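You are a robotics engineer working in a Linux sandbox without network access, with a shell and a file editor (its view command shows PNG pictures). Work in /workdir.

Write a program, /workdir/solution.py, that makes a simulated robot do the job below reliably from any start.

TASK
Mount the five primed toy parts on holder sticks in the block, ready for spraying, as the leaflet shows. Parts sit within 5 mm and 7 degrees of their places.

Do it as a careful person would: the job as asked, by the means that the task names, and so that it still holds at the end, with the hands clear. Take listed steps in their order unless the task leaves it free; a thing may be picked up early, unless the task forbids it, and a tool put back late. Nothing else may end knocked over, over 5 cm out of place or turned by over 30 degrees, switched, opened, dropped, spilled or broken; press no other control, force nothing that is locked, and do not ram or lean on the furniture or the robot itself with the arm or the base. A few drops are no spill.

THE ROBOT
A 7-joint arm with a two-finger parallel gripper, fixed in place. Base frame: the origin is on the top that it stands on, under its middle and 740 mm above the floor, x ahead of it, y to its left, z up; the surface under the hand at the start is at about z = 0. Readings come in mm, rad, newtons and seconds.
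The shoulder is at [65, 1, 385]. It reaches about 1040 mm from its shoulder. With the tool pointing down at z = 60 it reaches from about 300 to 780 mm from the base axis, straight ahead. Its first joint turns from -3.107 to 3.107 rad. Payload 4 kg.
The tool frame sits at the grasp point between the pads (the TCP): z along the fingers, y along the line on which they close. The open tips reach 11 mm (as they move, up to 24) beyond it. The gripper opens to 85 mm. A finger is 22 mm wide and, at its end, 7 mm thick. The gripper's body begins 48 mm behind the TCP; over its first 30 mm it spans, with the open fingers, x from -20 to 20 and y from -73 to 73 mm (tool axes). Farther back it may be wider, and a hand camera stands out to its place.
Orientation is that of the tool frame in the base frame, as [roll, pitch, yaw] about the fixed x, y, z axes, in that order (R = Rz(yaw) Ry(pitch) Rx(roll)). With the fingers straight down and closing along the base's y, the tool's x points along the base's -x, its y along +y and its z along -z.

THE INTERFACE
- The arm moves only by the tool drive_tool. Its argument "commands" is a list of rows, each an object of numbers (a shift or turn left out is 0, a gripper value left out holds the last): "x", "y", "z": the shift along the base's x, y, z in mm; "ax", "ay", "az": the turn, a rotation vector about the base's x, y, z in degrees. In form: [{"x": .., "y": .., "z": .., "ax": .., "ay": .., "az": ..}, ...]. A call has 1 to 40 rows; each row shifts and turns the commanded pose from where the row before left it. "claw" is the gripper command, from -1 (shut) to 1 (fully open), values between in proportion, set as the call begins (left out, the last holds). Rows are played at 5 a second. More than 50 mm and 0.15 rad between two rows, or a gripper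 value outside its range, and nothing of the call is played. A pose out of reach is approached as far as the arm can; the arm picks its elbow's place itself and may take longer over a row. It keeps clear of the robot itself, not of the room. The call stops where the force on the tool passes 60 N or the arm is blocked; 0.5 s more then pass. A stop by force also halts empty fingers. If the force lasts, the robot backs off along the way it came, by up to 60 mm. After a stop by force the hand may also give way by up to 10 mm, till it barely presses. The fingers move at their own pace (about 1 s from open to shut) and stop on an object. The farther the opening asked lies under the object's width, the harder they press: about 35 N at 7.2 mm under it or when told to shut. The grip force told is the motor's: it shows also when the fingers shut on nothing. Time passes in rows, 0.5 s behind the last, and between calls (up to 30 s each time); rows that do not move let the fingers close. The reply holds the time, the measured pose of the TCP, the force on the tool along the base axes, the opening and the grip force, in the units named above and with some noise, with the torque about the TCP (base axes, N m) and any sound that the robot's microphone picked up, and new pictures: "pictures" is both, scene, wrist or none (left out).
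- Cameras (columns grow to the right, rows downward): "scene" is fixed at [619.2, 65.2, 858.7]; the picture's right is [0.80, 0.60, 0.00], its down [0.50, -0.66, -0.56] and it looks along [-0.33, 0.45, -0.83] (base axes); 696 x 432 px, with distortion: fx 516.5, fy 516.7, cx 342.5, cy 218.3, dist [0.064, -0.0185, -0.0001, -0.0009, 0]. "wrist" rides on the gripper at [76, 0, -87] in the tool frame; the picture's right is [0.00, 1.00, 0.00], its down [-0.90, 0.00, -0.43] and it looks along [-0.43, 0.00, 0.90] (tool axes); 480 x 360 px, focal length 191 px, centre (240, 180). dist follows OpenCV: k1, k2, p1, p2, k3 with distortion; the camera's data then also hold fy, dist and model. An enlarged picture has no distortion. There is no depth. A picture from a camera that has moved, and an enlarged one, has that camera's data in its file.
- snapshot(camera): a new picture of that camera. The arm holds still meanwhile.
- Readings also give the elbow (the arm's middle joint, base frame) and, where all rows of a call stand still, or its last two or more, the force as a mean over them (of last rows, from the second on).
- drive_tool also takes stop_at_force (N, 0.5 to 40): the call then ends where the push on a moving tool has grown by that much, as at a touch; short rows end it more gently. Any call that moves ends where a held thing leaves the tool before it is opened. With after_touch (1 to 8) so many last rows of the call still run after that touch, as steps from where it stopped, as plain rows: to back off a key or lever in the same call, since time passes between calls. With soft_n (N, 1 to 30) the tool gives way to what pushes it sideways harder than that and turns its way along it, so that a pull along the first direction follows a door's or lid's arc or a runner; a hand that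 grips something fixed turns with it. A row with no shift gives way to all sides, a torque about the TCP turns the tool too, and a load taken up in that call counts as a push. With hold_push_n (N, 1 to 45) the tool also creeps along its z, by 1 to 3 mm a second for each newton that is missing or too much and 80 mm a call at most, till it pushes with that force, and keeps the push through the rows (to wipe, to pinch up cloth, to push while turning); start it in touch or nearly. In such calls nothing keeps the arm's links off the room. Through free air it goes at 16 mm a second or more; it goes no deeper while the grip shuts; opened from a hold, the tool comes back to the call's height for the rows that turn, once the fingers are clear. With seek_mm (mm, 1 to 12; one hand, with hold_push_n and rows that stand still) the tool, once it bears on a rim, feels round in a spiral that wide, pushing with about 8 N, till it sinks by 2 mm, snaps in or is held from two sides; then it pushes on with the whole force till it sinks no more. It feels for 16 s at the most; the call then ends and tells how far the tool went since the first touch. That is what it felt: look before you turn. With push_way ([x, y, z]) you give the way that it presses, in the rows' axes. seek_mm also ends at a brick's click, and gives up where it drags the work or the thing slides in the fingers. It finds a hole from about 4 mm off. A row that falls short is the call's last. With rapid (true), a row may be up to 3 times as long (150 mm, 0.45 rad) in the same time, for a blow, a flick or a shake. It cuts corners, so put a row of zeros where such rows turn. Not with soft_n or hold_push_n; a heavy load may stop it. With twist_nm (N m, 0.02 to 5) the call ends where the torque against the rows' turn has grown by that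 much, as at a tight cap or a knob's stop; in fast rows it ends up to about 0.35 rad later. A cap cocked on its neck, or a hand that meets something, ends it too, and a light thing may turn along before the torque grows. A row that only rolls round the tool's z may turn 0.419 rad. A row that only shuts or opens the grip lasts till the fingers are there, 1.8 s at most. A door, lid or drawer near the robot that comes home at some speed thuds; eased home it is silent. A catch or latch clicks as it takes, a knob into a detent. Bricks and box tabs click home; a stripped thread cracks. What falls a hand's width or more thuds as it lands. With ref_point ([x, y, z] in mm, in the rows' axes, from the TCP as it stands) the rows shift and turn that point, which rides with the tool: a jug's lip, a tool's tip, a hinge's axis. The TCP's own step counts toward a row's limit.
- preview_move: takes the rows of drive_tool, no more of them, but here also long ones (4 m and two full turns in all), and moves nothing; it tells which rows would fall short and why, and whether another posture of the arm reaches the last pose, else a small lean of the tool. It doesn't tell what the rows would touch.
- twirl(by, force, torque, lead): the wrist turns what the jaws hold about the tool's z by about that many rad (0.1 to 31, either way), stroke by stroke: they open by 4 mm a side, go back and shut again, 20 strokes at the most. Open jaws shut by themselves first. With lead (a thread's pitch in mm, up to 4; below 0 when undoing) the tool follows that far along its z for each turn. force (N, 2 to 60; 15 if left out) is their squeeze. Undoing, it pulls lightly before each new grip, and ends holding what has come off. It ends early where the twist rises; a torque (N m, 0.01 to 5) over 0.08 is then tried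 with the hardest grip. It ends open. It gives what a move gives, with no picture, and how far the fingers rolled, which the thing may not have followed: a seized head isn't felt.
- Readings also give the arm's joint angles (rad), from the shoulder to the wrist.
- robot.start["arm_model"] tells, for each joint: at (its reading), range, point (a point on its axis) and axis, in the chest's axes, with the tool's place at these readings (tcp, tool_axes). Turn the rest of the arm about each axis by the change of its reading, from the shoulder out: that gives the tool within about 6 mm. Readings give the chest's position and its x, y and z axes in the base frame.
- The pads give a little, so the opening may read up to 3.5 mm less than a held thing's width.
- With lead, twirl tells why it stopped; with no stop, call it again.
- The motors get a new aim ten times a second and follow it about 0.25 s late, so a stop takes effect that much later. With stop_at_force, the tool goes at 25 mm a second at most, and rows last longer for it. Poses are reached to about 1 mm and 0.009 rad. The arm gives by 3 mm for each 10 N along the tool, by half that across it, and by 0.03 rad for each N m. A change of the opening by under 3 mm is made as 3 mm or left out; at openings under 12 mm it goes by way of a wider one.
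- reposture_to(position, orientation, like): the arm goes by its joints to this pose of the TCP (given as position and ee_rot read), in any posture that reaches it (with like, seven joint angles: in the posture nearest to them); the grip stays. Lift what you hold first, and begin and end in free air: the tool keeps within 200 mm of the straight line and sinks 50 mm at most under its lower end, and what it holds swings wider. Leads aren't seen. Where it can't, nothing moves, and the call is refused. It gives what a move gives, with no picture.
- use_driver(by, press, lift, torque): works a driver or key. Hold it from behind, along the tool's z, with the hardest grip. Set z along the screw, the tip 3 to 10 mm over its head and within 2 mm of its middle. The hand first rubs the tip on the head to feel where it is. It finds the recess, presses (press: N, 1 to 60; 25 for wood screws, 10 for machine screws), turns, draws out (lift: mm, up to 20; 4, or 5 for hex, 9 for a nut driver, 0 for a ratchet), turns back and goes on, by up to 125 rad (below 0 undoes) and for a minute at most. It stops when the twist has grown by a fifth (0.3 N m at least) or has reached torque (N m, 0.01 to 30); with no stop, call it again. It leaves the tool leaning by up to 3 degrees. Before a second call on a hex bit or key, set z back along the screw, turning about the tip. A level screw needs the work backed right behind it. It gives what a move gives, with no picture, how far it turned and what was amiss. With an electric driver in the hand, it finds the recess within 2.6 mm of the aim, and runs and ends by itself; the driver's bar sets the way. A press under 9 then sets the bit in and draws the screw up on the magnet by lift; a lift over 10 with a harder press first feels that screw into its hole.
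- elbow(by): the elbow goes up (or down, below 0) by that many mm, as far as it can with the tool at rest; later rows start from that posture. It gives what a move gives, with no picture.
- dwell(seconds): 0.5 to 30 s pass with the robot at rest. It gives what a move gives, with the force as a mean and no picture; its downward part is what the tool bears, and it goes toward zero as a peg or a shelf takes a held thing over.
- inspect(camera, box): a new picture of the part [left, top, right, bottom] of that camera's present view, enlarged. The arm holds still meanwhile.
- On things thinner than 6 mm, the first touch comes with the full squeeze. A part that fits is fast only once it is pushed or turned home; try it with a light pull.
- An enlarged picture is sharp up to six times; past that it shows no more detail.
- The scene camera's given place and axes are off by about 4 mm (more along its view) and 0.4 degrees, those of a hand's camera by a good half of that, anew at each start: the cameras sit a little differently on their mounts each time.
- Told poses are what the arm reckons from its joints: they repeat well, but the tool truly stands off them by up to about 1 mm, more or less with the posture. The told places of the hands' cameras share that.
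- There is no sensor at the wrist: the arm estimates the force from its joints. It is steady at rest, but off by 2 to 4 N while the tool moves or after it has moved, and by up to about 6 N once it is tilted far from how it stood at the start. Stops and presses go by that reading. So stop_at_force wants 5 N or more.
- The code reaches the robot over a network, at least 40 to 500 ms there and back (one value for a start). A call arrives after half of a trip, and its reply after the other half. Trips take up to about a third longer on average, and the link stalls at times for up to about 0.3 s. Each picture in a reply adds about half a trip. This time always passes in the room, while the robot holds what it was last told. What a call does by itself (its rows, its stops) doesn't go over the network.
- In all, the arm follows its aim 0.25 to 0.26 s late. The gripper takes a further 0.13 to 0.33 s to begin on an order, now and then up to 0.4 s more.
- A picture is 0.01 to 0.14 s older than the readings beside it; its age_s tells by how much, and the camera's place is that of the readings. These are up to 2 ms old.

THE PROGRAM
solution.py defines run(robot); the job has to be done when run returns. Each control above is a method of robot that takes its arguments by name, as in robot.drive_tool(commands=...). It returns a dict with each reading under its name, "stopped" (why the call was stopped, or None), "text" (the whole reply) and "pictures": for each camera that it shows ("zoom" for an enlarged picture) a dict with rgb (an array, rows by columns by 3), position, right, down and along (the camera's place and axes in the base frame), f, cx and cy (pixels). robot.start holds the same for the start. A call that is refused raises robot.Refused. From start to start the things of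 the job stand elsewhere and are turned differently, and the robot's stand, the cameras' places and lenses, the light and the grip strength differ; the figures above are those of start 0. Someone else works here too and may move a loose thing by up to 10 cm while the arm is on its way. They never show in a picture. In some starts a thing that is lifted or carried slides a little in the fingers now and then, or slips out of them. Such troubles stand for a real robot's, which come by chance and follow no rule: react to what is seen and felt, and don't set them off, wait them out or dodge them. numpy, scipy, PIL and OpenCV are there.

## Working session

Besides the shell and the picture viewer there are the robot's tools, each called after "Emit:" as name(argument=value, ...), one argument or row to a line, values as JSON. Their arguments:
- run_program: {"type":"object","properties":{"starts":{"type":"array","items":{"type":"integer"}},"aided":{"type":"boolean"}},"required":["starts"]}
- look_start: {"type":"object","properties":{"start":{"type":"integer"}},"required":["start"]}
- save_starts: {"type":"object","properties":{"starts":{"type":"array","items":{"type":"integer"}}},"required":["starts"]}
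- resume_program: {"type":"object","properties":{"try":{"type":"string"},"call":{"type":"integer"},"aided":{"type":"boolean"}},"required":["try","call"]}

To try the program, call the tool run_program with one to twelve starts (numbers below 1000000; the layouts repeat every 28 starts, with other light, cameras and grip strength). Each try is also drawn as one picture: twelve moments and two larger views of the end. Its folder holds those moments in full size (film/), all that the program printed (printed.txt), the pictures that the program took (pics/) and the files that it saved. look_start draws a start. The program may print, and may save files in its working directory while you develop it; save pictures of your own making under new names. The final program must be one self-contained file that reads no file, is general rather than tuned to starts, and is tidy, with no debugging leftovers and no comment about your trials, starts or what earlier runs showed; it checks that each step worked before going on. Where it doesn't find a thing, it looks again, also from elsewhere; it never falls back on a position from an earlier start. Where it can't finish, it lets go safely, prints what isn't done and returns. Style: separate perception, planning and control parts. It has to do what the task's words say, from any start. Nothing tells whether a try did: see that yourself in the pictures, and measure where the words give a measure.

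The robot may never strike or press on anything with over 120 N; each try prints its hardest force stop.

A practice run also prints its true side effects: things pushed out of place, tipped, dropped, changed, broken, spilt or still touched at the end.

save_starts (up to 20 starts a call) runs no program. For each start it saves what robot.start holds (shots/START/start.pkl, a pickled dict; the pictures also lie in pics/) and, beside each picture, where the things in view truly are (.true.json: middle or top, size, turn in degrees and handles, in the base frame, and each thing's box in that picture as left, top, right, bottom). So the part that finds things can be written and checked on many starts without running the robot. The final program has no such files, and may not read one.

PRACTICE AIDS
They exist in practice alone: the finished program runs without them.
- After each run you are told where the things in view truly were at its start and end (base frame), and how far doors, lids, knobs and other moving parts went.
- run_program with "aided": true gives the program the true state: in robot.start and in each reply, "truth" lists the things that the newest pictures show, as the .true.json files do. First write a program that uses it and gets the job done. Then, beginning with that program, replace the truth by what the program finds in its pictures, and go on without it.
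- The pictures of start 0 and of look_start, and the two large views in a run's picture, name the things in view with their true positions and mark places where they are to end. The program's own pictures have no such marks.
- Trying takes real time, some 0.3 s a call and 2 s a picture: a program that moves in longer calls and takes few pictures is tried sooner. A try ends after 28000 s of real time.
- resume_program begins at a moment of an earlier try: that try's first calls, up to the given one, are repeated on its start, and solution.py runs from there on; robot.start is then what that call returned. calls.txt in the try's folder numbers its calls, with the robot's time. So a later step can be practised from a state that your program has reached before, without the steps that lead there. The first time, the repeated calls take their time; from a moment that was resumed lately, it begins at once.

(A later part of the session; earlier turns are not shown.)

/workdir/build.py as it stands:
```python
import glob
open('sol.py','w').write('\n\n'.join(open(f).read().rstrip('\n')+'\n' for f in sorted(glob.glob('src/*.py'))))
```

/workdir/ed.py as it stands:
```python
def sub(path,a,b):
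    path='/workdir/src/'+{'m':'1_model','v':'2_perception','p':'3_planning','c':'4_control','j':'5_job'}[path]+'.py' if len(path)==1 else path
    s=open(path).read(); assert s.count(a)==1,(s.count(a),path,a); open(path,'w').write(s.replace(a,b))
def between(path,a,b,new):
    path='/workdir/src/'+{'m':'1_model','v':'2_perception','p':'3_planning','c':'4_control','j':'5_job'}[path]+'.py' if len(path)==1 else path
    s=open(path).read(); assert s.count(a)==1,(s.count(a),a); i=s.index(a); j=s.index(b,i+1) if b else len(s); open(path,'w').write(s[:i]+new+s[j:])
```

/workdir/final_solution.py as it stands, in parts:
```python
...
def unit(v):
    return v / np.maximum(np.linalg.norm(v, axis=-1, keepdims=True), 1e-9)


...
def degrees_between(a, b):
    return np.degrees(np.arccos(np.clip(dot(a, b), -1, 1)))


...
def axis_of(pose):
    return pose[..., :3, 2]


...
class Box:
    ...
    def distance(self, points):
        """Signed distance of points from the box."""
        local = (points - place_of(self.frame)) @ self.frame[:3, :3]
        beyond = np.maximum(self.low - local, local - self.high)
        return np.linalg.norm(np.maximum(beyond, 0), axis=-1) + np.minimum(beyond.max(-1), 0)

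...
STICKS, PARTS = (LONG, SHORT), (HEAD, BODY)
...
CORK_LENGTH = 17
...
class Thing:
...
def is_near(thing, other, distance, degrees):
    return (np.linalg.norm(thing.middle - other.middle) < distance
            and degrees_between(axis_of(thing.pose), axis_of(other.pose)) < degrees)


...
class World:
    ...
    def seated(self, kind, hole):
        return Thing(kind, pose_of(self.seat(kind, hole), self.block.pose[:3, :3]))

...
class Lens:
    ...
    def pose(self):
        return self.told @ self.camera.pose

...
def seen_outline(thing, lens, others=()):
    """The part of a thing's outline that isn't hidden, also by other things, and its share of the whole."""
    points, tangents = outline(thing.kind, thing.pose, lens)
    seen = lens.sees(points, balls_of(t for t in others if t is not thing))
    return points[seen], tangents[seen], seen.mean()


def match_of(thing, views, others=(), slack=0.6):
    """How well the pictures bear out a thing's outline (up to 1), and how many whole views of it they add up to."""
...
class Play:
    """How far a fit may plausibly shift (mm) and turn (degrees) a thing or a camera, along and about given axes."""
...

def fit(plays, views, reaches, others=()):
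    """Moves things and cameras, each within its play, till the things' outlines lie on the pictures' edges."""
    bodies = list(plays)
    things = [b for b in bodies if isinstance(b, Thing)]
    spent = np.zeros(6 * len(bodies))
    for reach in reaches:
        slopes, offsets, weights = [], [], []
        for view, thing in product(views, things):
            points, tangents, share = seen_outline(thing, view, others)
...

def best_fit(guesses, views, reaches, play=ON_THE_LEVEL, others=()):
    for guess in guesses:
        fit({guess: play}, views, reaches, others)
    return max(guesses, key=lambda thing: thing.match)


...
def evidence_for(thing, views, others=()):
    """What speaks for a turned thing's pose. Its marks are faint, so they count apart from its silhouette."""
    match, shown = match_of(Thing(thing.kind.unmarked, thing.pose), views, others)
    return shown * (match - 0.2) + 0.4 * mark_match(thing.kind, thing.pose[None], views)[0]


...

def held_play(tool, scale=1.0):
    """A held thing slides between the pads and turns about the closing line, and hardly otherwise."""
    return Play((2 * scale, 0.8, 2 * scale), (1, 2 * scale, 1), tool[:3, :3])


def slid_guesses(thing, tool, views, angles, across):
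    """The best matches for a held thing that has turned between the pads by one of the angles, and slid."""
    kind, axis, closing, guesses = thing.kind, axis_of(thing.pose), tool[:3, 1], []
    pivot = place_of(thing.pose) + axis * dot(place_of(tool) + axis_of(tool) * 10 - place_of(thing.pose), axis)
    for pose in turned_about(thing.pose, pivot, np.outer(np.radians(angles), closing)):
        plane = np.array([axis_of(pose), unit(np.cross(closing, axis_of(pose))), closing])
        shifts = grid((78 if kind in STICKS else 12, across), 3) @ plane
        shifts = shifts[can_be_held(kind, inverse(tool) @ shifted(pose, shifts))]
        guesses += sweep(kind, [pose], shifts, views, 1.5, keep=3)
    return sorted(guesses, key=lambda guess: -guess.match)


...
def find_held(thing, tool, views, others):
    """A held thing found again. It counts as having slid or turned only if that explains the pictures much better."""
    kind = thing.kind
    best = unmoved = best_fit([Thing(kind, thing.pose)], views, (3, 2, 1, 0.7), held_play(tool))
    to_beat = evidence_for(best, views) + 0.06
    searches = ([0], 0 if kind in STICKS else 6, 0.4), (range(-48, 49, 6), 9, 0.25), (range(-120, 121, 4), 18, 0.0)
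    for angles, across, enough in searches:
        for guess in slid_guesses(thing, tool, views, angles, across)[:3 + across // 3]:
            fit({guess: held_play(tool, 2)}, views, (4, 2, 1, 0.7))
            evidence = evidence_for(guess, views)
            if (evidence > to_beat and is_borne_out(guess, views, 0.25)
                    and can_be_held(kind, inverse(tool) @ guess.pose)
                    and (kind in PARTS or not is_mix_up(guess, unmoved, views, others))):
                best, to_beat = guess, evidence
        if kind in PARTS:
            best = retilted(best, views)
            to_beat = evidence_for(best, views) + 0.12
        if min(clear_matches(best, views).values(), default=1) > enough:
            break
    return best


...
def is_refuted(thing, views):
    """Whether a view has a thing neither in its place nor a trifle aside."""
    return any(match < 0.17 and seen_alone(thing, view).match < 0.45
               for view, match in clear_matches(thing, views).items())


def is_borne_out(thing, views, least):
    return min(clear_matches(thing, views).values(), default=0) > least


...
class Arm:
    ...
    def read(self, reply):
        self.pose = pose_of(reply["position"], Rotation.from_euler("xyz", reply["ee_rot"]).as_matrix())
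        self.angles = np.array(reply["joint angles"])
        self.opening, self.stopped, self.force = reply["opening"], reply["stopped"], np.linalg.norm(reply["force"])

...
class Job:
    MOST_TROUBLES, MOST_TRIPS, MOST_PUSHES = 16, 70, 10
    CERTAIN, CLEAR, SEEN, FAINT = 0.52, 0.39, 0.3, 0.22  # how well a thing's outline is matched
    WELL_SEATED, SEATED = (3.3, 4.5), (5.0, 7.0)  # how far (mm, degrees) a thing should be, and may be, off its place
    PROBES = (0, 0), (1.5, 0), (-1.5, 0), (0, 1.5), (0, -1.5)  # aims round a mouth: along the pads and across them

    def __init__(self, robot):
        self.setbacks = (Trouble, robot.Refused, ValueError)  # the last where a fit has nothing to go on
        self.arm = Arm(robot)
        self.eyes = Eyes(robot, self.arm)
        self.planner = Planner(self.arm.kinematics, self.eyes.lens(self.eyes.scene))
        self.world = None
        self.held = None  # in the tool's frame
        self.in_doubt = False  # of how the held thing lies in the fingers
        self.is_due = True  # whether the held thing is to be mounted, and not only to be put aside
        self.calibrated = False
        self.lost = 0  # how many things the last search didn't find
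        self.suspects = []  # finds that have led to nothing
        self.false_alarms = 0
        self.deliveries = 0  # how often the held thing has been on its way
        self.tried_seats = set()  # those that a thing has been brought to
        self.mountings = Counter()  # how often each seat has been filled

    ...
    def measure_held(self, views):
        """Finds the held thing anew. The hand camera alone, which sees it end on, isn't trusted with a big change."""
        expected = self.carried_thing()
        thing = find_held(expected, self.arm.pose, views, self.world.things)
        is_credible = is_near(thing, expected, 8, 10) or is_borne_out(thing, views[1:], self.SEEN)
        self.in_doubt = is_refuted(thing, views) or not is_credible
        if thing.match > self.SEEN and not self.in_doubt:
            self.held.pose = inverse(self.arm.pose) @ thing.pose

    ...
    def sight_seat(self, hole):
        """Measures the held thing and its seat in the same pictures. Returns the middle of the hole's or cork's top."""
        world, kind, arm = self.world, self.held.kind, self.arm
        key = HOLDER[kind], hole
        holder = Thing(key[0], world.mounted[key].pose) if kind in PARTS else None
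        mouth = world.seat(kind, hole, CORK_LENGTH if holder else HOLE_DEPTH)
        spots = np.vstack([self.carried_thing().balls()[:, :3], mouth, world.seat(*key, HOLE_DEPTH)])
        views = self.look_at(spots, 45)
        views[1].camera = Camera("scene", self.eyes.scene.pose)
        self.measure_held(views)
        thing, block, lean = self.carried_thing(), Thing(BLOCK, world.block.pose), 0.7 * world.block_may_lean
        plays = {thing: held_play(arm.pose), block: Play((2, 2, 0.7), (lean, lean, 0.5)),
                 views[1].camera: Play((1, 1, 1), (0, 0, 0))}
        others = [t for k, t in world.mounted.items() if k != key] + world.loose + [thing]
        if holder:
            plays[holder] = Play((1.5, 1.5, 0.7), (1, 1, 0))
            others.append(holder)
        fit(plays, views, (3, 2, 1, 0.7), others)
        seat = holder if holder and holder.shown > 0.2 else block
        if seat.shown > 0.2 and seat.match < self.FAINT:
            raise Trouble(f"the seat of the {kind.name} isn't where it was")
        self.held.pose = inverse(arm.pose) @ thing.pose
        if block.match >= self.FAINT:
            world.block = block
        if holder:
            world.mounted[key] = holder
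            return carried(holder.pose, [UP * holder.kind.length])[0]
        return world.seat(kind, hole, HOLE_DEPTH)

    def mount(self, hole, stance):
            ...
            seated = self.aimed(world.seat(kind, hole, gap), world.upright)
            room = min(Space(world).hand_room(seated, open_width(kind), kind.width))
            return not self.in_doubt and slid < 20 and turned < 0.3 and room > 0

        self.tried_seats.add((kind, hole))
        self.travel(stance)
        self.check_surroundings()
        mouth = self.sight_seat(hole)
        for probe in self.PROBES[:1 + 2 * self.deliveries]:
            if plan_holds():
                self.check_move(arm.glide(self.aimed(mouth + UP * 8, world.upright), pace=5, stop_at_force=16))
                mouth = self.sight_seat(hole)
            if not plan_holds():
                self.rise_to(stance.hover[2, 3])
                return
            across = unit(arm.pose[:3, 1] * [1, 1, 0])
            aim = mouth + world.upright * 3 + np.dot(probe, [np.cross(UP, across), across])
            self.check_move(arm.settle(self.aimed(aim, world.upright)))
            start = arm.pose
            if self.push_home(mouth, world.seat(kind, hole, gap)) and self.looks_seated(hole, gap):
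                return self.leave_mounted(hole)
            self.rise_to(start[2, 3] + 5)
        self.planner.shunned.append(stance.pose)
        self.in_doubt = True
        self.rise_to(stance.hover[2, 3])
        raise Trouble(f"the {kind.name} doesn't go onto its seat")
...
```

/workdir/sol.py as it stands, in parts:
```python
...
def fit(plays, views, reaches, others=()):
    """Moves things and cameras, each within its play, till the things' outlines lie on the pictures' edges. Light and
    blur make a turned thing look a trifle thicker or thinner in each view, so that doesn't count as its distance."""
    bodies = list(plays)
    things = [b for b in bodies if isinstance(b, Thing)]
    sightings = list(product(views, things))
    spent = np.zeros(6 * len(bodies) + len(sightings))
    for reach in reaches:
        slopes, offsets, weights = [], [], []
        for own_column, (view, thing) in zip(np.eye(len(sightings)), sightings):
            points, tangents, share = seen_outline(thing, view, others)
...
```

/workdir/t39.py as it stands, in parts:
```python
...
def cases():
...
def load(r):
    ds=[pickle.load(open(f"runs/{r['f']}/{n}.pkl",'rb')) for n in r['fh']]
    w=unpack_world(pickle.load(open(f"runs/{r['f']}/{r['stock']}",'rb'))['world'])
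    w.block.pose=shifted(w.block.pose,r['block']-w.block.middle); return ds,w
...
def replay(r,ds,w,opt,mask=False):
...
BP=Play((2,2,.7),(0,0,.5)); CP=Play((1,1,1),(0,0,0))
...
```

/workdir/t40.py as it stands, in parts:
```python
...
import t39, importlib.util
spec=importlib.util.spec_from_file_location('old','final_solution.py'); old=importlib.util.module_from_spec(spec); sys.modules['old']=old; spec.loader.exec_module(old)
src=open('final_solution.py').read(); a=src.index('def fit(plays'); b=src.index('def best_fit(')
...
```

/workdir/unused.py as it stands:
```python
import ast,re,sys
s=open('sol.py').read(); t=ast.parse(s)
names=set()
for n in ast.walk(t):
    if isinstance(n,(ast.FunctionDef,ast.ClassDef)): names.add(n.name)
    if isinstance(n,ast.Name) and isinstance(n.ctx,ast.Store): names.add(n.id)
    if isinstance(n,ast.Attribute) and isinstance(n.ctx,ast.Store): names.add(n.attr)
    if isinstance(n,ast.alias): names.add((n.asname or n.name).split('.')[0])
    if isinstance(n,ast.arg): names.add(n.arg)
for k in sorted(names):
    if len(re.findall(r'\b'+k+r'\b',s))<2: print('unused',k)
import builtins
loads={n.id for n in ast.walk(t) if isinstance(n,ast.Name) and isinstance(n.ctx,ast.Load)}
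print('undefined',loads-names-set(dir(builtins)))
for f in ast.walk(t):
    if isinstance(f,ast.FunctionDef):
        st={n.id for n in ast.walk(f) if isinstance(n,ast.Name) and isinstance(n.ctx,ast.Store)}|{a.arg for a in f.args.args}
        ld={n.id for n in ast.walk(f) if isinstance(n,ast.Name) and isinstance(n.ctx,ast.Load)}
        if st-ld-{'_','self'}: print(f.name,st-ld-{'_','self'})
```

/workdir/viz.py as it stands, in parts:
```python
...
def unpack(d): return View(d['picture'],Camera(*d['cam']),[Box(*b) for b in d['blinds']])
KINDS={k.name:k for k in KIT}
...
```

```bash
cd /workdir; python3 - <<'E'
from ed import *
between('v','def held_play(tool, scale=1.0):','def slid_guesses(','''def held_play(tool, scale=1.0, may_turn=True):
    """A held thing slides between the pads and turns about the closing line, and hardly otherwise."""
    return Play((2 * scale, 0.8, 2 * scale), (1, 2 * scale * may_turn, 1), tool[:3, :3])


def shows_tilt(view, thing):
    """Whether a view can tell a held thing's slight turn from the cameras' errors. A stick's cork alone can't."""
    heights = seen_outline(thing, view)[0] @ axis_of(thing.pose)
    return thing.kind in PARTS or (len(heights) > 0 and np.ptp(heights) > CORK_LENGTH + 10)


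''')
sub('v','''    kind = thing.kind
    best = unmoved = best_fit([Thing(kind, thing.pose)], views, (3, 2, 1, 0.7), held_play(tool))
''','''    kind, play = thing.kind, held_play(tool, may_turn=shows_tilt(views[1], thing))
    best = unmoved = best_fit([Thing(kind, thing.pose)], views, (3, 2, 1, 0.7), play)
''')
sub('v','''Light and
    blur make a turned thing look a trifle thicker or thinner in each view, so that doesn't count as its distance."""''','''Light and
    blur make a stick look a trifle thicker or thinner in each view, so that isn't taken for its distance."""''')
sub('j','''    PROBES = (0, 0), (1.5, 0), (-1.5, 0), (0, 1.5), (0, -1.5)  # aims round a mouth: along the pads and across them
''','''    PROBES = (0, 0), (1.5, 0), (-1.5, 0), (0, 1.2), (0, -1.2)  # aims round a mouth: along the pads and across them
    BLIND_PROBES = (0, 0), (1.8, 0), (-1.8, 0), (3.6, 0), (-3.6, 0)  # for a stick that the scene camera hardly sees
''')
sub('j','''        self.in_doubt = False  # of how the held thing lies in the fingers
''','''        self.in_doubt = False  # of how the held thing lies in the fingers
        self.is_well_seen = True  # whether the scene camera saw enough of it at the last look
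''')
sub('j','''        self.in_doubt = is_refuted(thing, views) or not is_credible
''','''        self.in_doubt = is_refuted(thing, views) or not is_credible
        self.is_well_seen = shows_tilt(views[1], thing)
''')
sub('j','''        plays = {thing: held_play(arm.pose), block: Play((2, 2, 0.7), (lean, lean, 0.5)),
''','''        plays = {thing: held_play(arm.pose, may_turn=self.is_well_seen), block: Play((2, 2, 0.7), (lean, lean, 0.5)),
''')
sub('j','''        for probe in self.PROBES[:1 + 2 * self.deliveries]:
''','''        for attempt in range(len(self.PROBES)):
''')
sub('j','''            across = unit(arm.pose[:3, 1] * [1, 1, 0])
''','''            across = unit(arm.pose[:3, 1] * [1, 1, 0])
            probe = (self.PROBES if self.is_well_seen else self.BLIND_PROBES)[attempt]
''')
E
python3 build.py; python3 unused.py; awk 'length>120' src/*.py; grep -n "CORK_LENGTH" src/1_model.py; sed -n 160,180p src/1_model.py
cat > t43.py <<'E'
"""Replays the sights with the present code (find_held + joint fit) against the code that ran."""
from t39 import *
import t39
src=open('final_solution.py').read(); a=src.index('def fit(plays'); b=src.index('def best_fit(')
ns=dict(vars(sol)); exec(src[a:b],ns); oldfit=ns['fit']; newfit=sol.fit
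def new(thing,block,tool,views):
    t=find_held(thing,tool,views,[]); doubt=is_refuted(t,views); ok=shows_tilt(views[1],t); NOTE.append(('D' if doubt else '')+('s' if ok else 'b'))
    if t.match>.3 and not doubt: thing=t
    fit({thing:held_play(tool,may_turn=ok),block:BP,views[1].camera:CP},views,(3,2,1,.7),[thing]); return thing,block
for r in cases():
    ds,w=load(r); k=KINDS[ds[0]['kind']]
    if all(shows_tilt(unpack(d['views'][1]),Thing(k,d['pose'])) for d in ds) and r['f'][:3]!='045': continue
    t39.fit=oldfit; ref,sh,foot=replay(r,ds,w,now); NOTE=[]
    t39.fit=newfit; x=replay(r,ds,w,new)[0]-ref
    print(r['f'],r['kind'],''.join('T' if p else 'x' for p in r['push']),x.round(1),NOTE,flush=True)
E
export OMP_NUM_THREADS=1 OPENBLAS_NUM_THREADS=1; timeout 570 python3 t43.py
```

```text
undefined {'trouble'}
195:CORK_LENGTH = 17
301:        rise = 0 if kind is stick else stick.length - CORK_LENGTH
        self.unmarked = Lathe(name, profile, [], waist, balls, lying_tilt) if marks else self

    def radius_at(self, height):
        return np.interp(height, self.profile[:, 1], self.profile[:, 0], left=0, right=0)

    def depth_under(self, axis):
        """How far the thing reaches below its frame when its axis points that way."""
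        rise = axis[..., 2:]
        return (self.profile[:, 0] * np.sqrt(np.maximum(1 - rise ** 2, 0)) - self.profile[:, 1] * rise).max(-1)


def holder_stick(name, length):
    rod = length - 20
    profile = [(2.3, 0), (4, 2), (4, rod), (9, rod), (9, rod + 3), (7, rod + 3), (7, rod + 15), (4.7, length)]
    balls = [(h, 4.3) for h in np.arange(3, rod, 4)] + [(rod + 2, 9.2), (rod + 8, 7.5), (rod + 14, 7.5)]
    cork = box((-8, 8), (-8, 8), (rod, length))
    return Lathe(name, profile, [(4.7, length, 1)], rod - 25, balls, 90 - np.degrees(5 / rod), cork)


LONG = holder_stick("long stick", 120)
SHORT = holder_stick("short stick", 82)
033_start24 short T [-0.1  0.  -0. ] ['b', 'b']
035_start101 short T [-0.2  0.  -0. ] ['b', 's']
035_start101 short T [ 0.2 -0.  -1.1] ['b', 'b']
035_start103 short xxT [-2.1  0.   0.8] ['b', 'b']
035_start103 short T [-17.8  -0.   27.3] ['b', 'b']
035_start104 short T [ 0.2  0.  -0.2] ['b', 'b']
035_start104 short T [-1.3  0.   0. ] ['b', 'b']
037_start118 short TT [ 0.3  0.  -0. ] ['b', 'b']
037_start118 short T [ 0.2 -0.1 -0.1] ['b', 'b']
040_start204 short T [-0.   0.  -0.1] ['s', 's']
045_start203 long T [-0.1 -0.  -0. ] ['s', 's']
045_start203 short T [-0.2 -0.   0. ] ['s', 's']
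045_start213 long T [-0.   0.   0.1] ['s', 's']
045_start213 short T [-0.1 -0.2 -0.1] ['s', 's']
056_start235 long T [-79.4  -0.4  95.8] ['b', 'b']
056_start235 short xxx [ 0.1  0.  -0. ] ['b', 'b']
056_start235 short T [-2.3  0.  -0.1] ['b', 'b']
056_start235 short xxx [-9.5  0.   1.1] ['b', 'b']
056_start235 short xxxxx [-4.7  0.   0.3] ['b', 'b']
056_start235 short xxxxx [-2.5  0.1 -2.7] ['b', 'b']
056_start235 short T [ 0.6 -0.1 -0.6] ['b', 'b']
```

```bash
cd /workdir; python3 - <<'E'
from ed import *
sub('v','''    kind, play = thing.kind, held_play(tool, may_turn=shows_tilt(views[1], thing))
    best = unmoved = best_fit([Thing(kind, thing.pose)], views, (3, 2, 1, 0.7), play)
    to_beat = evidence_for(best, views) + 0.06
    searches = ([0], 0 if kind in STICKS else 6, 0.4), (range(-48, 49, 6), 9, 0.25), (range(-120, 121, 4), 18, 0.0)
    for angles, across, enough in searches:
        for guess in slid_guesses(thing, tool, views, angles, across)[:3 + across // 3]:
            fit({guess: held_play(tool, 2)}, views, (4, 2, 1, 0.7))
''','''    kind, may_turn = thing.kind, shows_tilt(views[1], thing)
    best = unmoved = best_fit([Thing(kind, thing.pose)], views, (3, 2, 1, 0.7), held_play(tool, 1, may_turn))
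    to_beat = evidence_for(best, views) + 0.06
    aside = 0 if kind in STICKS and may_turn else 6
    for angles, across, enough in ([0], aside, 0.4), (range(-48, 49, 6), 9, 0.25), (range(-120, 121, 4), 18, 0.0):
        for guess in slid_guesses(thing, tool, views, angles, across)[:3 + across // 3]:
            fit({guess: held_play(tool, 2, may_turn or any(angles))}, views, (4, 2, 1, 0.7))
''')
sub('j','''        is_credible = is_near(thing, expected, 8, 10) or is_borne_out(thing, views[1:], self.SEEN)
        self.in_doubt = is_refuted(thing, views) or not is_credible
        self.is_well_seen = shows_tilt(views[1], thing)
''','''        self.is_well_seen = shows_tilt(views[1], thing)
        is_credible = is_near(thing, expected, 8, 10) or self.is_well_seen and is_borne_out(thing, views[1:], self.SEEN)
        self.in_doubt = is_refuted(thing, views) or not is_credible
''')
E
python3 build.py; python3 unused.py; awk 'length>120' src/*.py
cat > t43.py <<'E'
"""Replays the sights with the present code (find_held + joint fit) against the code that ran."""
from t39 import *
import t39
src=open('final_solution.py').read(); a=src.index('def fit(plays'); b=src.index('def best_fit(')
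ns=dict(vars(sol)); exec(src[a:b],ns); oldfit=ns['fit']; newfit=sol.fit
def new(thing,block,tool,views):
    t=find_held(thing,tool,views,OTH); ok=shows_tilt(views[1],t)
    doubt=is_refuted(t,views) or not (is_near(t,thing,8,10) or ok and is_borne_out(t,views[1:],.3))
    NOTE.append(('D' if doubt else '')+('s' if ok else 'b')+' %.1f %.1f'%(degrees_between(axis_of(t.pose),axis_of(thing.pose)),np.linalg.norm(t.middle-thing.middle))+str(np.round([match_of(t,[v])[0] for v in views],2)))
    if t.match>.3 and not doubt: thing=t
    fit({thing:held_play(tool,may_turn=ok),block:BP,views[1].camera:CP},views,(3,2,1,.7),OTH+[thing]); return thing,block
seen={}
for r in cases():
    ds,w=load(r); k=KINDS[ds[0]['kind']]; done=seen.setdefault(r['f'],set())
    OTH=[w.seated(*key) for key in done if key!=(k,r['hole'])]; done.add((k,r['hole']))
    if all(shows_tilt(unpack(d['views'][1]),Thing(k,d['pose'])) for d in ds): continue
    t39.fit=oldfit; ref,sh,foot=replay(r,ds,w,now); NOTE=[]
    t39.fit=newfit; x=replay(r,ds,w,new)[0]-ref
    print(r['f'],r['kind'],''.join('T' if p else 'x' for p in r['push']),x.round(1),NOTE,flush=True)
E
export OMP_NUM_THREADS=1 OPENBLAS_NUM_THREADS=1; timeout 570 python3 t43.py
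```

```text
undefined {'trouble'}
033_start24 short T [ 0.6 -0.1 -0. ] ['b 0.5 1.5[0.49 0.27]', 'b 0.0 0.4[0.54 0.29]']
035_start101 short T [ 0.  -0.  -0.1] ['b 0.3 2.2[0.58 0.44]', 's 0.4 0.4[0.51 0.41]']
035_start101 short T [-0.1  0.  -0.9] ['b 0.4 1.6[0.6  0.41]', 'b 0.0 0.5[0.46 0.47]']
035_start103 short xxT [-1.9  0.1  0.6] ['b 0.5 0.6[0.61 0.22]', 'b 0.2 0.3[0.63 0.2 ]']
035_start103 short T [-0.4 -0.   0.1] ['b 0.2 0.5[0.24 0.1 ]', 'b 0.0 0.3[0.65 0.  ]']
035_start104 short T [ 0.2  0.1 -0.1] ['b 0.3 0.9[0.46 0.37]', 'b 0.2 0.7[0.6  0.42]']
035_start104 short T [-1.4 -0.   0.1] ['b 0.0 0.8[0.66 0.19]', 'b 0.0 0.2[0.53 0.27]']
037_start118 short TT [ 0.5  0.2 -0.1] ['b 0.0 0.7[0.57 0.21]', 'b 0.0 0.7[0.7  0.18]']
037_start118 short T [ 0.3 -0.  -0.1] ['b 0.2 0.6[0.71 0.45]', 'b 0.0 1.6[0.65 0.66]']
040_start204 short T [ 0.   0.  -0.1] ['s 0.8 2.1[0.42 0.43]', 's 0.2 0.6[0.48 0.55]']
056_start235 long T [-0.4  0.1  0. ] ['b 2.4 3.0[0.74 0.5 ]', 'b 0.3 1.5[0.63 0.26]']
056_start235 short xxx [-10.9   0.3   2. ] ['Db 0.2 15.0[0.47 0.51]', 'b 0.3 1.2[0.59 0.15]']
056_start235 short T [-2.4 -0.  -0.1] ['b 0.9 1.6[0.68 0.67]', 'b 0.8 0.4[0.64 0.61]']
056_start235 short xxx [-9.7  0.   1.4] ['b 1.0 1.5[0.41 0.57]', 'b 0.4 0.6[0.34 0.38]']
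056_start235 short xxxxx [-4.7  0.   0.3] ['b 0.9 1.3[0.38 0.65]', 'b 0.7 0.6[0.36 0.53]']
056_start235 short xxxxx [-2.5  0.  -2.6] ['b 1.0 2.2[0.41 0.62]', 'b 0.5 0.8[0.34 0.56]']
056_start235 short T [ 0.7 -0.  -0.7] ['b 0.4 0.9[0.66 0.29]', 'b 0.2 0.2[0.6  0.33]']
```

```bash
cd /workdir; cat solution.py; python3 -c "print([(n,n%28) for n in (235,1012,1013,1018,1025,1027)])"
```

```text
import sys; sys.path.insert(0,'/workdir')
import dev
from dev import run
dev.TROUBLES=12
[(235, 11), (1012, 4), (1013, 5), (1018, 10), (1025, 17), (1027, 19)]
```

Emit:
run_program(
  starts=[235,1012,1013,1018,1025,1027],
)

```text
start 235: the program ran to its end; ended at 849 s after 554 calls; force stops 0; side effects: none; picture: runs/057_start235/film.png
truly, at the start (base frame, mm): stick block middle [408.0, 385.0, 32.0], turned 89.0 degrees; long holder stick middle [534.0, 173.0, 25.0], turned 179.0 degrees; long holder stick middle [438.0, 175.0, 25.0], turned 179.0 degrees; long holder stick middle [342.0, 176.0, 25.0], turned 179.0 degrees; short holder stick middle [486.0, 193.0, 25.0], turned 179.0 degrees; short holder stick middle [390.0, 194.0, 25.0], turned 179.0 degrees; primed toy head middle [449.0, 579.0, 34.0], turned -2.0 degrees; primed toy head middle [443.0, 680.0, 34.0], turned 127.0 degrees; primed toy head middle [521.0, 602.0, 34.0], turned 167.0 degrees; primed toy body middle [525.0, 459.0, 37.0], turned -56.0 degrees; primed toy body middle [332.0, 610.0, 37.0], turned 9.0 degrees; work board middle [438.0, 385.0, 12.0], turned 89.0 degrees
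truly, at the end (base frame, mm): stick block middle [407.0, 387.0, 32.0], turned 89.0 degrees; long holder stick middle [385.0, 387.0, 87.0], turned -55.0 degrees; long holder stick middle [387.0, 457.0, 87.0], turned -49.0 degrees; long holder stick middle [383.0, 318.0, 87.0], turned -85.0 degrees; short holder stick middle [430.0, 422.0, 68.0], turned -46.0 degrees; short holder stick middle [429.0, 351.0, 68.0], turned -46.0 degrees; primed toy head middle [386.0, 457.0, 152.0], turned -11.0 degrees; primed toy head middle [383.0, 318.0, 152.0], turned -45.0 degrees; primed toy head middle [386.0, 387.0, 152.0], turned 46.0 degrees; primed toy body middle [429.0, 351.0, 117.0], turned -26.0 degrees; primed toy body middle [431.0, 422.0, 117.0], turned 18.0 degrees; work board middle [438.0, 385.0, 12.0], turned 89.0 degrees; spraying stand leaflet middle [141.0, 476.0, 133.0], turned 95.0 degrees
Trouble: the short stick doesn't go onto its seat; Trouble: the short stick doesn't go onto its seat; All five parts are mounted. [1011s]

start 1012: the program ran to its end; ended at 621 s after 430 calls; force stops 0; side effects: none; picture: runs/057_start1012/film.png
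truly, at the start (base frame, mm): stick block middle [398.0, 327.0, 32.0], turned 3.0 degrees; long holder stick middle [479.0, 173.0, 25.0], turned 179.0 degrees; long holder stick middle [383.0, 175.0, 25.0], turned 179.0 degrees; long holder stick middle [287.0, 177.0, 25.0], turned 179.0 degrees; short holder stick middle [431.0, 193.0, 25.0], turned 179.0 degrees; short holder stick middle [335.0, 195.0, 25.0], turned 179.0 degrees; primed toy head middle [256.0, 611.0, 34.0], turned 165.0 degrees; primed toy head middle [368.0, 420.0, 34.0], turned -3.0 degrees; primed toy head middle [372.0, 675.0, 34.0], turned -16.0 degrees; primed toy body middle [469.0, 474.0, 37.0], turned 74.0 degrees; primed toy body middle [284.0, 512.0, 37.0], turned -87.0 degrees; work board middle [383.0, 385.0, 12.0], turned 89.0 degrees
truly, at the end (base frame, mm): stick block middle [398.0, 327.0, 32.0], turned 3.0 degrees; long holder stick middle [466.0, 352.0, 87.0], turned -106.0 degrees; long holder stick middle [397.0, 348.0, 87.0], turned 165.0 degrees; long holder stick middle [327.0, 345.0, 87.0], turned -157.0 degrees; short holder stick middle [434.0, 306.0, 68.0], turned -64.0 degrees; short holder stick middle [364.0, 303.0, 68.0], turned -69.0 degrees; primed toy head middle [465.0, 352.0, 152.0], turned 135.0 degrees; primed toy head middle [398.0, 348.0, 152.0], turned -72.0 degrees; primed toy head middle [326.0, 345.0, 152.0], turned -75.0 degrees; primed toy body middle [364.0, 303.0, 117.0], turned -15.0 degrees; primed toy body middle [433.0, 305.0, 116.0], turned -67.0 degrees; work board middle [383.0, 385.0, 12.0], turned 89.0 degrees; spraying stand leaflet middle [78.0, 385.0, 133.0], turned 101.0 degrees
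All five parts are mounted. [781s]

start 1013: the program ran to its end; ended at 649 s after 427 calls; force stops 0; side effects: none; picture: runs/057_start1013/film.png
truly, at the start (base frame, mm): stick block middle [324.0, 471.0, 32.0], turned 79.0 degrees; long holder stick middle [479.0, 269.0, 25.0], turned -180.0 degrees; long holder stick middle [383.0, 268.0, 25.0], turned -180.0 degrees; long holder stick middle [287.0, 268.0, 25.0], turned -180.0 degrees; short holder stick middle [431.0, 288.0, 25.0], turned -180.0 degrees; short holder stick middle [335.0, 287.0, 25.0], turned -180.0 degrees; primed toy head middle [514.0, 528.0, 34.0], turned 12.0 degrees; primed toy head middle [438.0, 450.0, 34.0], turned 156.0 degrees; primed toy head middle [385.0, 653.0, 34.0], turned 145.0 degrees; primed toy body middle [507.0, 786.0, 37.0], turned -96.0 degrees; primed toy body middle [383.0, 726.0, 37.0], turned 28.0 degrees; spraying stand leaflet middle [97.0, 578.0, 133.0], turned 85.0 degrees
truly, at the end (base frame, mm): stick block middle [324.0, 471.0, 32.0], turned 79.0 degrees; long holder stick middle [303.0, 475.0, 87.0], turned -26.0 degrees; long holder stick middle [316.0, 544.0, 87.0], turned -116.0 degrees; long holder stick middle [289.0, 407.0, 87.0], turned -5.0 degrees; short holder stick middle [353.0, 501.0, 68.0], turned -45.0 degrees; short holder stick middle [339.0, 433.0, 68.0], turned -45.0 degrees; primed toy head middle [315.0, 544.0, 152.0], turned -8.0 degrees; primed toy head middle [303.0, 476.0, 152.0], turned 117.0 degrees; primed toy head middle [288.0, 408.0, 152.0], turned 139.0 degrees; primed toy body middle [339.0, 433.0, 117.0], turned -35.0 degrees; primed toy body middle [353.0, 500.0, 116.0], turned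 118.0 degrees; work board middle [378.0, 478.0, 12.0], turned 90.0 degrees; spraying stand leaflet middle [97.0, 578.0, 133.0], turned 85.0 degrees
All five parts are mounted. [755s]

start 1018: the program ran to its end; ended at 601 s after 434 calls; force stops 0; side effects: none; picture: runs/057_start1018/film.png
truly, at the start (base frame, mm): stick block middle [402.0, 350.0, 32.0], turned 83.0 degrees; long holder stick middle [529.0, 158.0, 25.0], turned 179.0 degrees; long holder stick middle [433.0, 160.0, 25.0], turned 179.0 degrees; long holder stick middle [337.0, 162.0, 25.0], turned 179.0 degrees; short holder stick middle [481.0, 178.0, 25.0], turned 179.0 degrees; short holder stick middle [385.0, 180.0, 25.0], turned 179.0 degrees; primed toy head middle [547.0, 615.0, 34.0], turned -155.0 degrees; primed toy head middle [478.0, 708.0, 34.0], turned 44.0 degrees; primed toy head middle [299.0, 515.0, 34.0], turned 12.0 degrees; primed toy body middle [523.0, 402.0, 37.0], turned 46.0 degrees; primed toy body middle [416.0, 500.0, 37.0], turned -58.0 degrees; spraying stand leaflet middle [121.0, 359.0, 133.0], turned 88.0 degrees
truly, at the end (base frame, mm): stick block middle [402.0, 350.0, 32.0], turned 83.0 degrees; long holder stick middle [380.0, 352.0, 87.0], turned -32.0 degrees; long holder stick middle [389.0, 422.0, 87.0], turned -35.0 degrees; long holder stick middle [371.0, 283.0, 87.0], turned -63.0 degrees; short holder stick middle [420.0, 312.0, 68.0], turned -52.0 degrees; short holder stick middle [428.0, 382.0, 68.0], turned -47.0 degrees; primed toy head middle [380.0, 352.0, 152.0], turned -136.0 degrees; primed toy head middle [371.0, 282.0, 152.0], turned 62.0 degrees; primed toy head middle [389.0, 421.0,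 152.0], turned 2.0 degrees; primed toy body middle [428.0, 382.0, 117.0], turned -64.0 degrees; primed toy body middle [419.0, 313.0, 117.0], turned -49.0 degrees; work board middle [434.0, 370.0, 12.0], turned 89.0 degrees
truly, parts that move: teal mailer right inner wall turns from 90 (shut) to 0 (open) degrees: 0 at the start, 0 to 0 on the way, 0 at the end
Trouble: a body isn't where it was; All five parts are mounted. [755s]

start 1025: the program ran to its end; ended at 626 s after 428 calls; force stops 0; side effects: none; picture: runs/057_start1025/film.png
truly, at the start (base frame, mm): stick block middle [365.0, 406.0, 32.0], turned 87.0 degrees; long holder stick middle [485.0, 190.0, 25.0], turned 177.0 degrees; long holder stick middle [389.0, 194.0, 25.0], turned 177.0 degrees; long holder stick middle [293.0, 199.0, 25.0], turned 177.0 degrees; short holder stick middle [438.0, 211.0, 25.0], turned 177.0 degrees; short holder stick middle [342.0, 216.0, 25.0], turned 177.0 degrees; primed toy head middle [511.0, 455.0, 34.0], turned -131.0 degrees; primed toy head middle [334.0, 692.0, 34.0], turned 87.0 degrees; primed toy head middle [488.0, 546.0, 34.0], turned -7.0 degrees; primed toy body middle [272.0, 524.0, 37.0], turned 174.0 degrees; primed toy body middle [298.0, 579.0, 37.0], turned 84.0 degrees; spraying stand leaflet middle [98.0, 451.0, 133.0], turned 93.0 degrees; work board middle [395.0, 404.0, 12.0], turned 87.0 degrees
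truly, at the end (base frame, mm): stick block middle [365.0, 406.0, 32.0], turned 87.0 degrees; long holder stick middle [341.0, 406.0, 87.0], turned -137.0 degrees; long holder stick middle [345.0, 477.0, 87.0], turned -125.0 degrees; long holder stick middle [339.0, 337.0, 87.0], turned -158.0 degrees; short holder stick middle [388.0, 439.0, 68.0], turned -35.0 degrees; short holder stick middle [385.0, 370.0, 68.0], turned -36.0 degrees; primed toy head middle [345.0, 477.0, 152.0], turned -123.0 degrees; primed toy head middle [339.0, 337.0, 152.0], turned -98.0 degrees; primed toy head middle [339.0, 406.0, 152.0], turned -7.0 degrees; primed toy body middle [386.0, 369.0, 117.0], turned -106.0 degrees; primed toy body middle [388.0, 439.0, 116.0], turned -127.0 degrees; work board middle [395.0, 404.0, 12.0], turned 87.0 degrees; spraying stand leaflet middle [98.0, 451.0, 133.0], turned 93.0 degrees
Trouble: a long stick isn't where it was; All five parts are mounted. [769s]

start 1027: the program ran to its end; ended at 672 s after 424 calls; force stops 0; side effects: none; picture: runs/057_start1027/film.png
truly, at the start (base frame, mm): stick block middle [558.0, 139.0, 32.0], turned 47.0 degrees; long holder stick middle [424.0, -132.0, 25.0], turned 135.0 degrees; long holder stick middle [356.0, -64.0, 25.0], turned 135.0 degrees; long holder stick middle [288.0, 3.0, 25.0], turned 135.0 degrees; short holder stick middle [404.0, -85.0, 25.0], turned 135.0 degrees; short holder stick middle [336.0, -17.0, 25.0], turned 135.0 degrees; primed toy head middle [568.0, -17.0, 34.0], turned -62.0 degrees; primed toy head middle [597.0, 345.0, 34.0], turned 29.0 degrees; primed toy head middle [791.0, 222.0, 34.0], turned -141.0 degrees; primed toy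 body middle [451.0, 220.0, 37.0], turned 180.0 degrees; primed toy body middle [391.0, 142.0, 37.0], turned 9.0 degrees; work board middle [501.0, 88.0, 12.0], turned 45.0 degrees; spraying stand leaflet middle [338.0, 342.0, 133.0], turned 46.0 degrees
truly, at the end (base frame, mm): stick block middle [558.0, 139.0, 32.0], turned 47.0 degrees; long holder stick middle [590.0, 206.0, 87.0], turned -73.0 degrees; long holder stick middle [542.0, 155.0, 87.0], turned 175.0 degrees; long holder stick middle [494.0, 103.0, 87.0], turned -160.0 degrees; short holder stick middle [598.0, 150.0, 68.0], turned -75.0 degrees; short holder stick middle [551.0, 99.0, 68.0], turned -58.0 degrees; primed toy head middle [590.0, 205.0, 152.0], turned -132.0 degrees; primed toy head middle [542.0, 155.0, 152.0], turned -41.0 degrees; primed toy head middle [494.0, 103.0, 152.0], turned -121.0 degrees; primed toy body middle [551.0, 99.0, 117.0], turned 110.0 degrees; primed toy body middle [598.0, 150.0, 117.0], turned 20.0 degrees; work board middle [501.0, 88.0, 12.0], turned 45.0 degrees; spraying stand leaflet middle [338.0, 342.0, 133.0], turned 46.0 degrees
All five parts are mounted. [757s]
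```

```bash
cd /workdir; for r in runs/057*; do echo $r $(grep -E "push |^ +[0-9]+ mount" $r/log.txt | awk '{printf "%s", ($2=="mount"?" ":($3=="True"?"T":"x"))}'); done; grep -E "PRINT|push |joint|find_held|DOUBT|^ +[0-9]+ (fetch|mount|examine|set_down)" runs/057_start235/log.txt | cut -c1-200 | awk '/fetch short/{p=1} /fetch (body|head)/{p=0} p'
```

```text
runs/057_start1012 T T T T T T T T T T
runs/057_start1013 T T T xT T T T T T T
runs/057_start1018 T T T T T T T T T T
runs/057_start1025 T T T T T T T T T T
runs/057_start1027 T T T T T T T T T T
runs/057_start235 T T T T Txxxx xTxxx T T T T T T
  398 fetch short@[488.2 198.4  25.1]t90.0m0.43s4.0 open 26.0 due True held [29. -0. 35.] [-0.87  0.   -0.5 ]
  423     find_held short@[465.9 199.7  88.7]t90.5m0.65s0.6 moved [-0.4 -0.2 -0.6] 0.4deg per view [[0.45, 0.23], [0.78, 0.33]] o042_find_held
  423 mount 1 
  436     find_held short@[432.1 421.4 124.6]t0.8m0.64s0.5 moved [ 1.1 -0.7 -0.4] 0.7deg per view [[0.64, 0.25], [0.63, 0.22]] o043_find_held
  436     joint short@[432.  421.2 124.6]t0.4m0.63s0.4 d[ 0.1  0.  -0. ]0.4 | block@[408.2 387.3  52.3]t0.0m0.59s0.6 d[-0.2  0.3  0.1]0.2 | scene d[-0.6 -0.  -0. ]0.0 o044_joint
  439     find_held short@[431.1 421.6  97.5]t0.3m0.57s0.5 moved [ 0.5 -0.5 -0.3] 0.4deg per view [[0.64, 0.24], [0.5, 0.24]] o045_find_held
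  439     joint short@[432.  419.9  99.9]t0.3m0.59s0.5 d[ 1.  -1.7  2.4]0.1 | block@[408.4 387.3  52. ]t0.0m0.57s0.7 d[ 0.2  0.  -0.3]0.1 | scene d[-0.7 -0.4 -0. ]0.0 o046_joint
  446   push True foot-seat [ 0.3 -0.2  1. ] F [1.4, 0.1, 4.8]
  448     find_held short@[431.1 422.   71.3]t0.9m0.47s0.3 moved [-0.2  0.2 -0.2] 0.9deg per view [[0.12, 0.07], [0.49, 0.24]] o047_find_held
  466 fetch short@[392.2 200.   25.2]t90.0m0.45s4.0 open 26.0 due True held [29.  0. 35.] [-0.87 -0.   -0.5 ]
  485     find_held short@[410.6 200.2  89.7]t90.3m0.64s0.6 moved [-0.2  0.9 -0.6] 0.9deg per view [[0.49, 0.23], [0.72, 0.38]] o050_find_held
  485 mount 0 
  497     find_held short@[431.1 351.8 123.8]t1.2m0.50s0.5 moved [ 1.5 -0.7 -1.2] 1.1deg per view [[0.46, 0.27], [0.55, 0.24]] o051_find_held
  497     joint short@[431.  351.5 123.7]t0.5m0.50s0.5 d[ 0.2 -0.1 -0.1]0.7 | block@[408.4 387.6  52. ]t0.0m0.51s0.9 d[0.  0.3 0. ]0.0 | scene d[-1.   0.2  0.1]0.0 o052_joint
  501     find_held short@[430.1 351.9  96.6]t0.5m0.42s0.5 moved [0.2 0.5 0.6] 0.4deg per view [[0.33, 0.27], [0.51, 0.27]] o053_find_held
  501     joint short@[431.3 350.2  99.3]t0.1m0.44s0.5 d[ 1.4 -1.6  2.7]0.4 | block@[408.3 387.7  52.3]t0.0m0.54s1.0 d[-0.   0.1  0.2]0.0 | scene d[-1.  -0.2  0.2]0.0 o054_joint
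  509   push True foot-seat [ 0.3 -0.2  0.5] F [1.5, -1.0, 4.6]
  512     find_held short@[430.5 352.4  70.8]t0.4m0.37s0.4 moved [ 0.4  0.3 -0.4] 0.4deg per view [[0.01, 0.12], [0.52, 0.3]] o055_find_held
  520     find_held short@[430.9 352.3  97.4]t1.2m0.42s0.5 moved [ 0.2 -0.1 -0.1] 1.2deg per view [[0.33, 0.28], [0.52, 0.25]] o056_find_held
  520     joint short@[430.8 351.8  97.4]t0.7m0.47s0.5 d[ 0.2 -0.3 -0. ]0.6 | block@[407.7 388.5  52.3]t0.0m0.52s0.9 d[-0.6  0.8 -0. ]0.2 | scene d[-0.9  0.3  0.3]0.0 o057_joint
  526   push False foot-seat [ 1.8 -0.9 18.7] F [-1.2, -1.8, 16.0]
  530     find_held short@[429.6 353.9  97.5]t0.6m0.41s0.6 moved [0.1 0.8 0.4] 0.5deg per view [[0.33, 0.3], [0.51, 0.27]] o058_find_held
  530     joint short@[429.5 353.5  97.4]t0.3m0.46s0.6 d[ 0.2 -0.1 -0. ]0.7 | block@[407.5 388.6  52.2]t0.0m0.55s0.9 d[-0.2  0.2 -0. ]0.0 | scene d[-1.   0.2  0.3]0.0 o059_joint
  536   push False foot-seat [-1.1  1.9 18.7] F [-2.1, -2.0, 15.3]
  541     find_held short@[429.3 353.3  96.6]t0.6m0.38s0.6 moved [ 0.2  0.3 -0.2] 0.7deg per view [[0.3, 0.28], [0.46, 0.28]] o060_find_held
  541     joint short@[429.3 352.8  96.7]t0.3m0.45s0.5 d[ 0.3 -0.3  0.1]0.6 | block@[407.7 388.6  52.4]t0.0m0.51s0.9 d[ 0.2 -0.   0.2]0.1 | scene d[-0.8  0.2  0.2]0.0 o061_joint
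  546   push False foot-seat [ 2.7 -2.8 18.4] F [-0.6, 0.2, 2.5]
  549     find_held short@[429.6 353.   97.9]t0.5m0.39s0.6 moved [0.4 0.4 0.1] 0.6deg per view [[0.26, 0.34], [0.54, 0.27]] o062_find_held
  549     joint short@[429.6 352.6  97.8]t0.2m0.47s0.5 d[ 0.3 -0.2 -0. ]0.6 | block@[407.7 388.6  52.3]t0.0m0.53s0.9 d[-0.  -0.  -0.1]0.0 | scene d[-0.8  0.3  0.2]0.0 o063_joint
  555   push False foot-seat [-1.7  3.8 18.6] F [-1.8, -1.4, 17.5]
  557 PRINT Trouble: the short stick doesn't go onto its seat
  587 examine_held
  597     find_held short@[549.  177.2 201.9]t78.6m0.59s1.1 moved [ 4.7 -1.9 -2.7] 4.5deg per view [[0.59, 0.24], [0.59, 0.83]] o077_find_held
  597 mount 0 
  617     find_held short@[430.5 353.1 134.2]t1.0m0.64s0.6 moved [ 1.2 -1.1  1.9] 1.1deg per view [[0.53, 0.24], [0.71, 0.4]] o078_find_held
  617     joint short@[430.4 352.5 134.2]t0.3m0.65s0.6 d[ 0.3 -0.1  0. ]0.8 | block@[407.5 388.7  52.2]t0.0m0.56s0.9 d[-0.8 -0.9 -0.1]0.0 | scene d[-0.9  0.3  0.2]0.0 o079_joint
  621     find_held short@[428.5 353.5  97.3]t0.7m0.49s0.8 moved [0.5 0.6 0.1] 0.6deg per view [[0.33, 0.29], [0.58, 0.48]] o080_find_held
  621     joint short@[428.1 353.4  97.2]t0.5m0.56s0.7 d[-0.   0.2 -0.1]0.7 | block@[407.5 388.9  52.3]t0.0m0.58s1.0 d[-0.1  0.2  0.1]0.1 | scene d[-0.8  0.1  0.2]0.0 o081_joint
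  626   push False foot-seat [ 0.6 -0.1 14. ] F [-1.5, -1.9, 11.6]
  631     find_held short@[428.9 353.8  96.8]t1.1m0.49s0.8 moved [ 0.4  0.4 -0.1] 0.8deg per view [[0.37, 0.32], [0.58, 0.44]] o082_find_held
  631     joint short@[429.1 353.2  96.7]t0.5m0.54s0.7 d[ 0.5 -0.3 -0.1]0.6 | block@[408.  388.7  52.1]t0.0m0.58s1.0 d[ 0.5 -0.3 -0.1]0.0 | scene d[-0.7  0.5  0.1]0.0 o083_joint
  638   push True foot-seat [ 0.2 -0.4  0.4] F [0.8, 2.3, 0.5]
  641     find_held short@[429.1 353.3  74.3]t0.6m0.46s0.6 moved [-0.4  0.5  0.3] 0.7deg per view [[-0.01, 0.14], [0.59, 0.48]] o084_find_held
  649     find_held short@[429.5 353.5  97.4]t0.6m0.50s0.7 moved [-0.3  0.4  0.1] 0.7deg per view [[0.41, 0.29], [0.55, 0.44]] o085_find_held
  649     joint short@[429.5 353.1  97.2]t0.1m0.55s0.7 d[ 0.3 -0.1 -0.1]0.6 | block@[407.9 388.6  52.2]t0.0m0.58s1.0 d[-0.1 -0.1  0.1]0.0 | scene d[-0.6  0.4  0.2]0.0 o086_joint
  655   push False foot-seat [-1.   1.4 15. ] F [-2.8, 1.0, 3.3]
  659     find_held short@[429.5 354.   97.5]t0.9m0.49s0.8 moved [-0.2  0.5  0.3] 0.6deg per view [[0.37, 0.3], [0.56, 0.48]] o087_find_held
  659     joint short@[429.8 353.3  97.5]t0.5m0.51s0.7 d[ 0.6 -0.3 -0.1]0.7 | block@[408.1 388.4  52.2]t0.0m0.59s1.0 d[ 0.2 -0.2 -0. ]0.0 | scene d[-0.6  0.6  0.2]0.0 o088_joint
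  665   push False foot-seat [ 2.9 -1.8 15.6] F [-1.0, -1.2, 14.9]
  670     find_held short@[429.5 353.4  97.9]t1.0m0.49s0.8 moved [-0.1  0.6 -0.2] 0.8deg per view [[0.36, 0.31], [0.58, 0.45]] o089_find_held
  670     joint short@[429.6 352.8  97.9]t0.2m0.54s0.7 d[ 0.4 -0.2  0.1]0.8 | block@[407.8 388.5  52.2]t0.0m0.58s1.0 d[-0.4  0.1  0. ]0.0 | scene d[-0.9  0.4  0.2]0.0 o090_joint
  677   push False foot-seat [-3.3  2.  15.2] F [-3.1, -2.0, 16.4]
  680 PRINT Trouble: the short stick doesn't go onto its seat
  713 examine_held
  722     find_held short@[346.  433.4 276. ]t69.5m0.64s1.0 moved [ 0.9  0.2 -1.4] 0.6deg per view [[0.4, 0.23], [0.71, 0.79]] o104_find_held
  722 mount 0 
  746     find_held short@[429.2 355.8 127.3]t0.8m0.62s0.7 moved [-0.8  1.1 -0.9] 0.9deg per view [[0.57, 0.27], [0.66, 0.44]] o105_find_held
  746     joint short@[429.  355.5 127.2]t0.2m0.69s0.7 d[ 0.2 -0.  -0.1]0.8 | block@[407.3 388.8  52.2]t0.0m0.51s0.9 d[-1.  -0.8 -0. ]0.0 | scene d[-1.   0.2  0.2]0.0 o106_joint
  750     find_held short@[428.7 354.1  96.9]t1.0m0.50s0.8 moved [0.4 0.5 0.1] 0.9deg per view [[0.4, 0.3], [0.57, 0.48]] o107_find_held
  750     joint short@[428.7 353.6  96.9]t0.4m0.58s0.7 d[ 0.4 -0.2 -0.1]0.7 | block@[407.8 388.6  52.3]t0.0m0.55s1.0 d[ 0.5 -0.3  0.1]0.1 | scene d[-0.8  0.4  0.3]0.0 o108_joint
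  756   push True foot-seat [-0.6  0.4  1. ] F [-2.7, 5.6, 3.9]
  758     find_held short@[428.1 353.7  75. ]t0.6m0.54s0.6 moved [-0.2  0.4  0.2] 0.7deg per view [[0.19, 0.1], [0.57, 0.55]] o109_find_held
```

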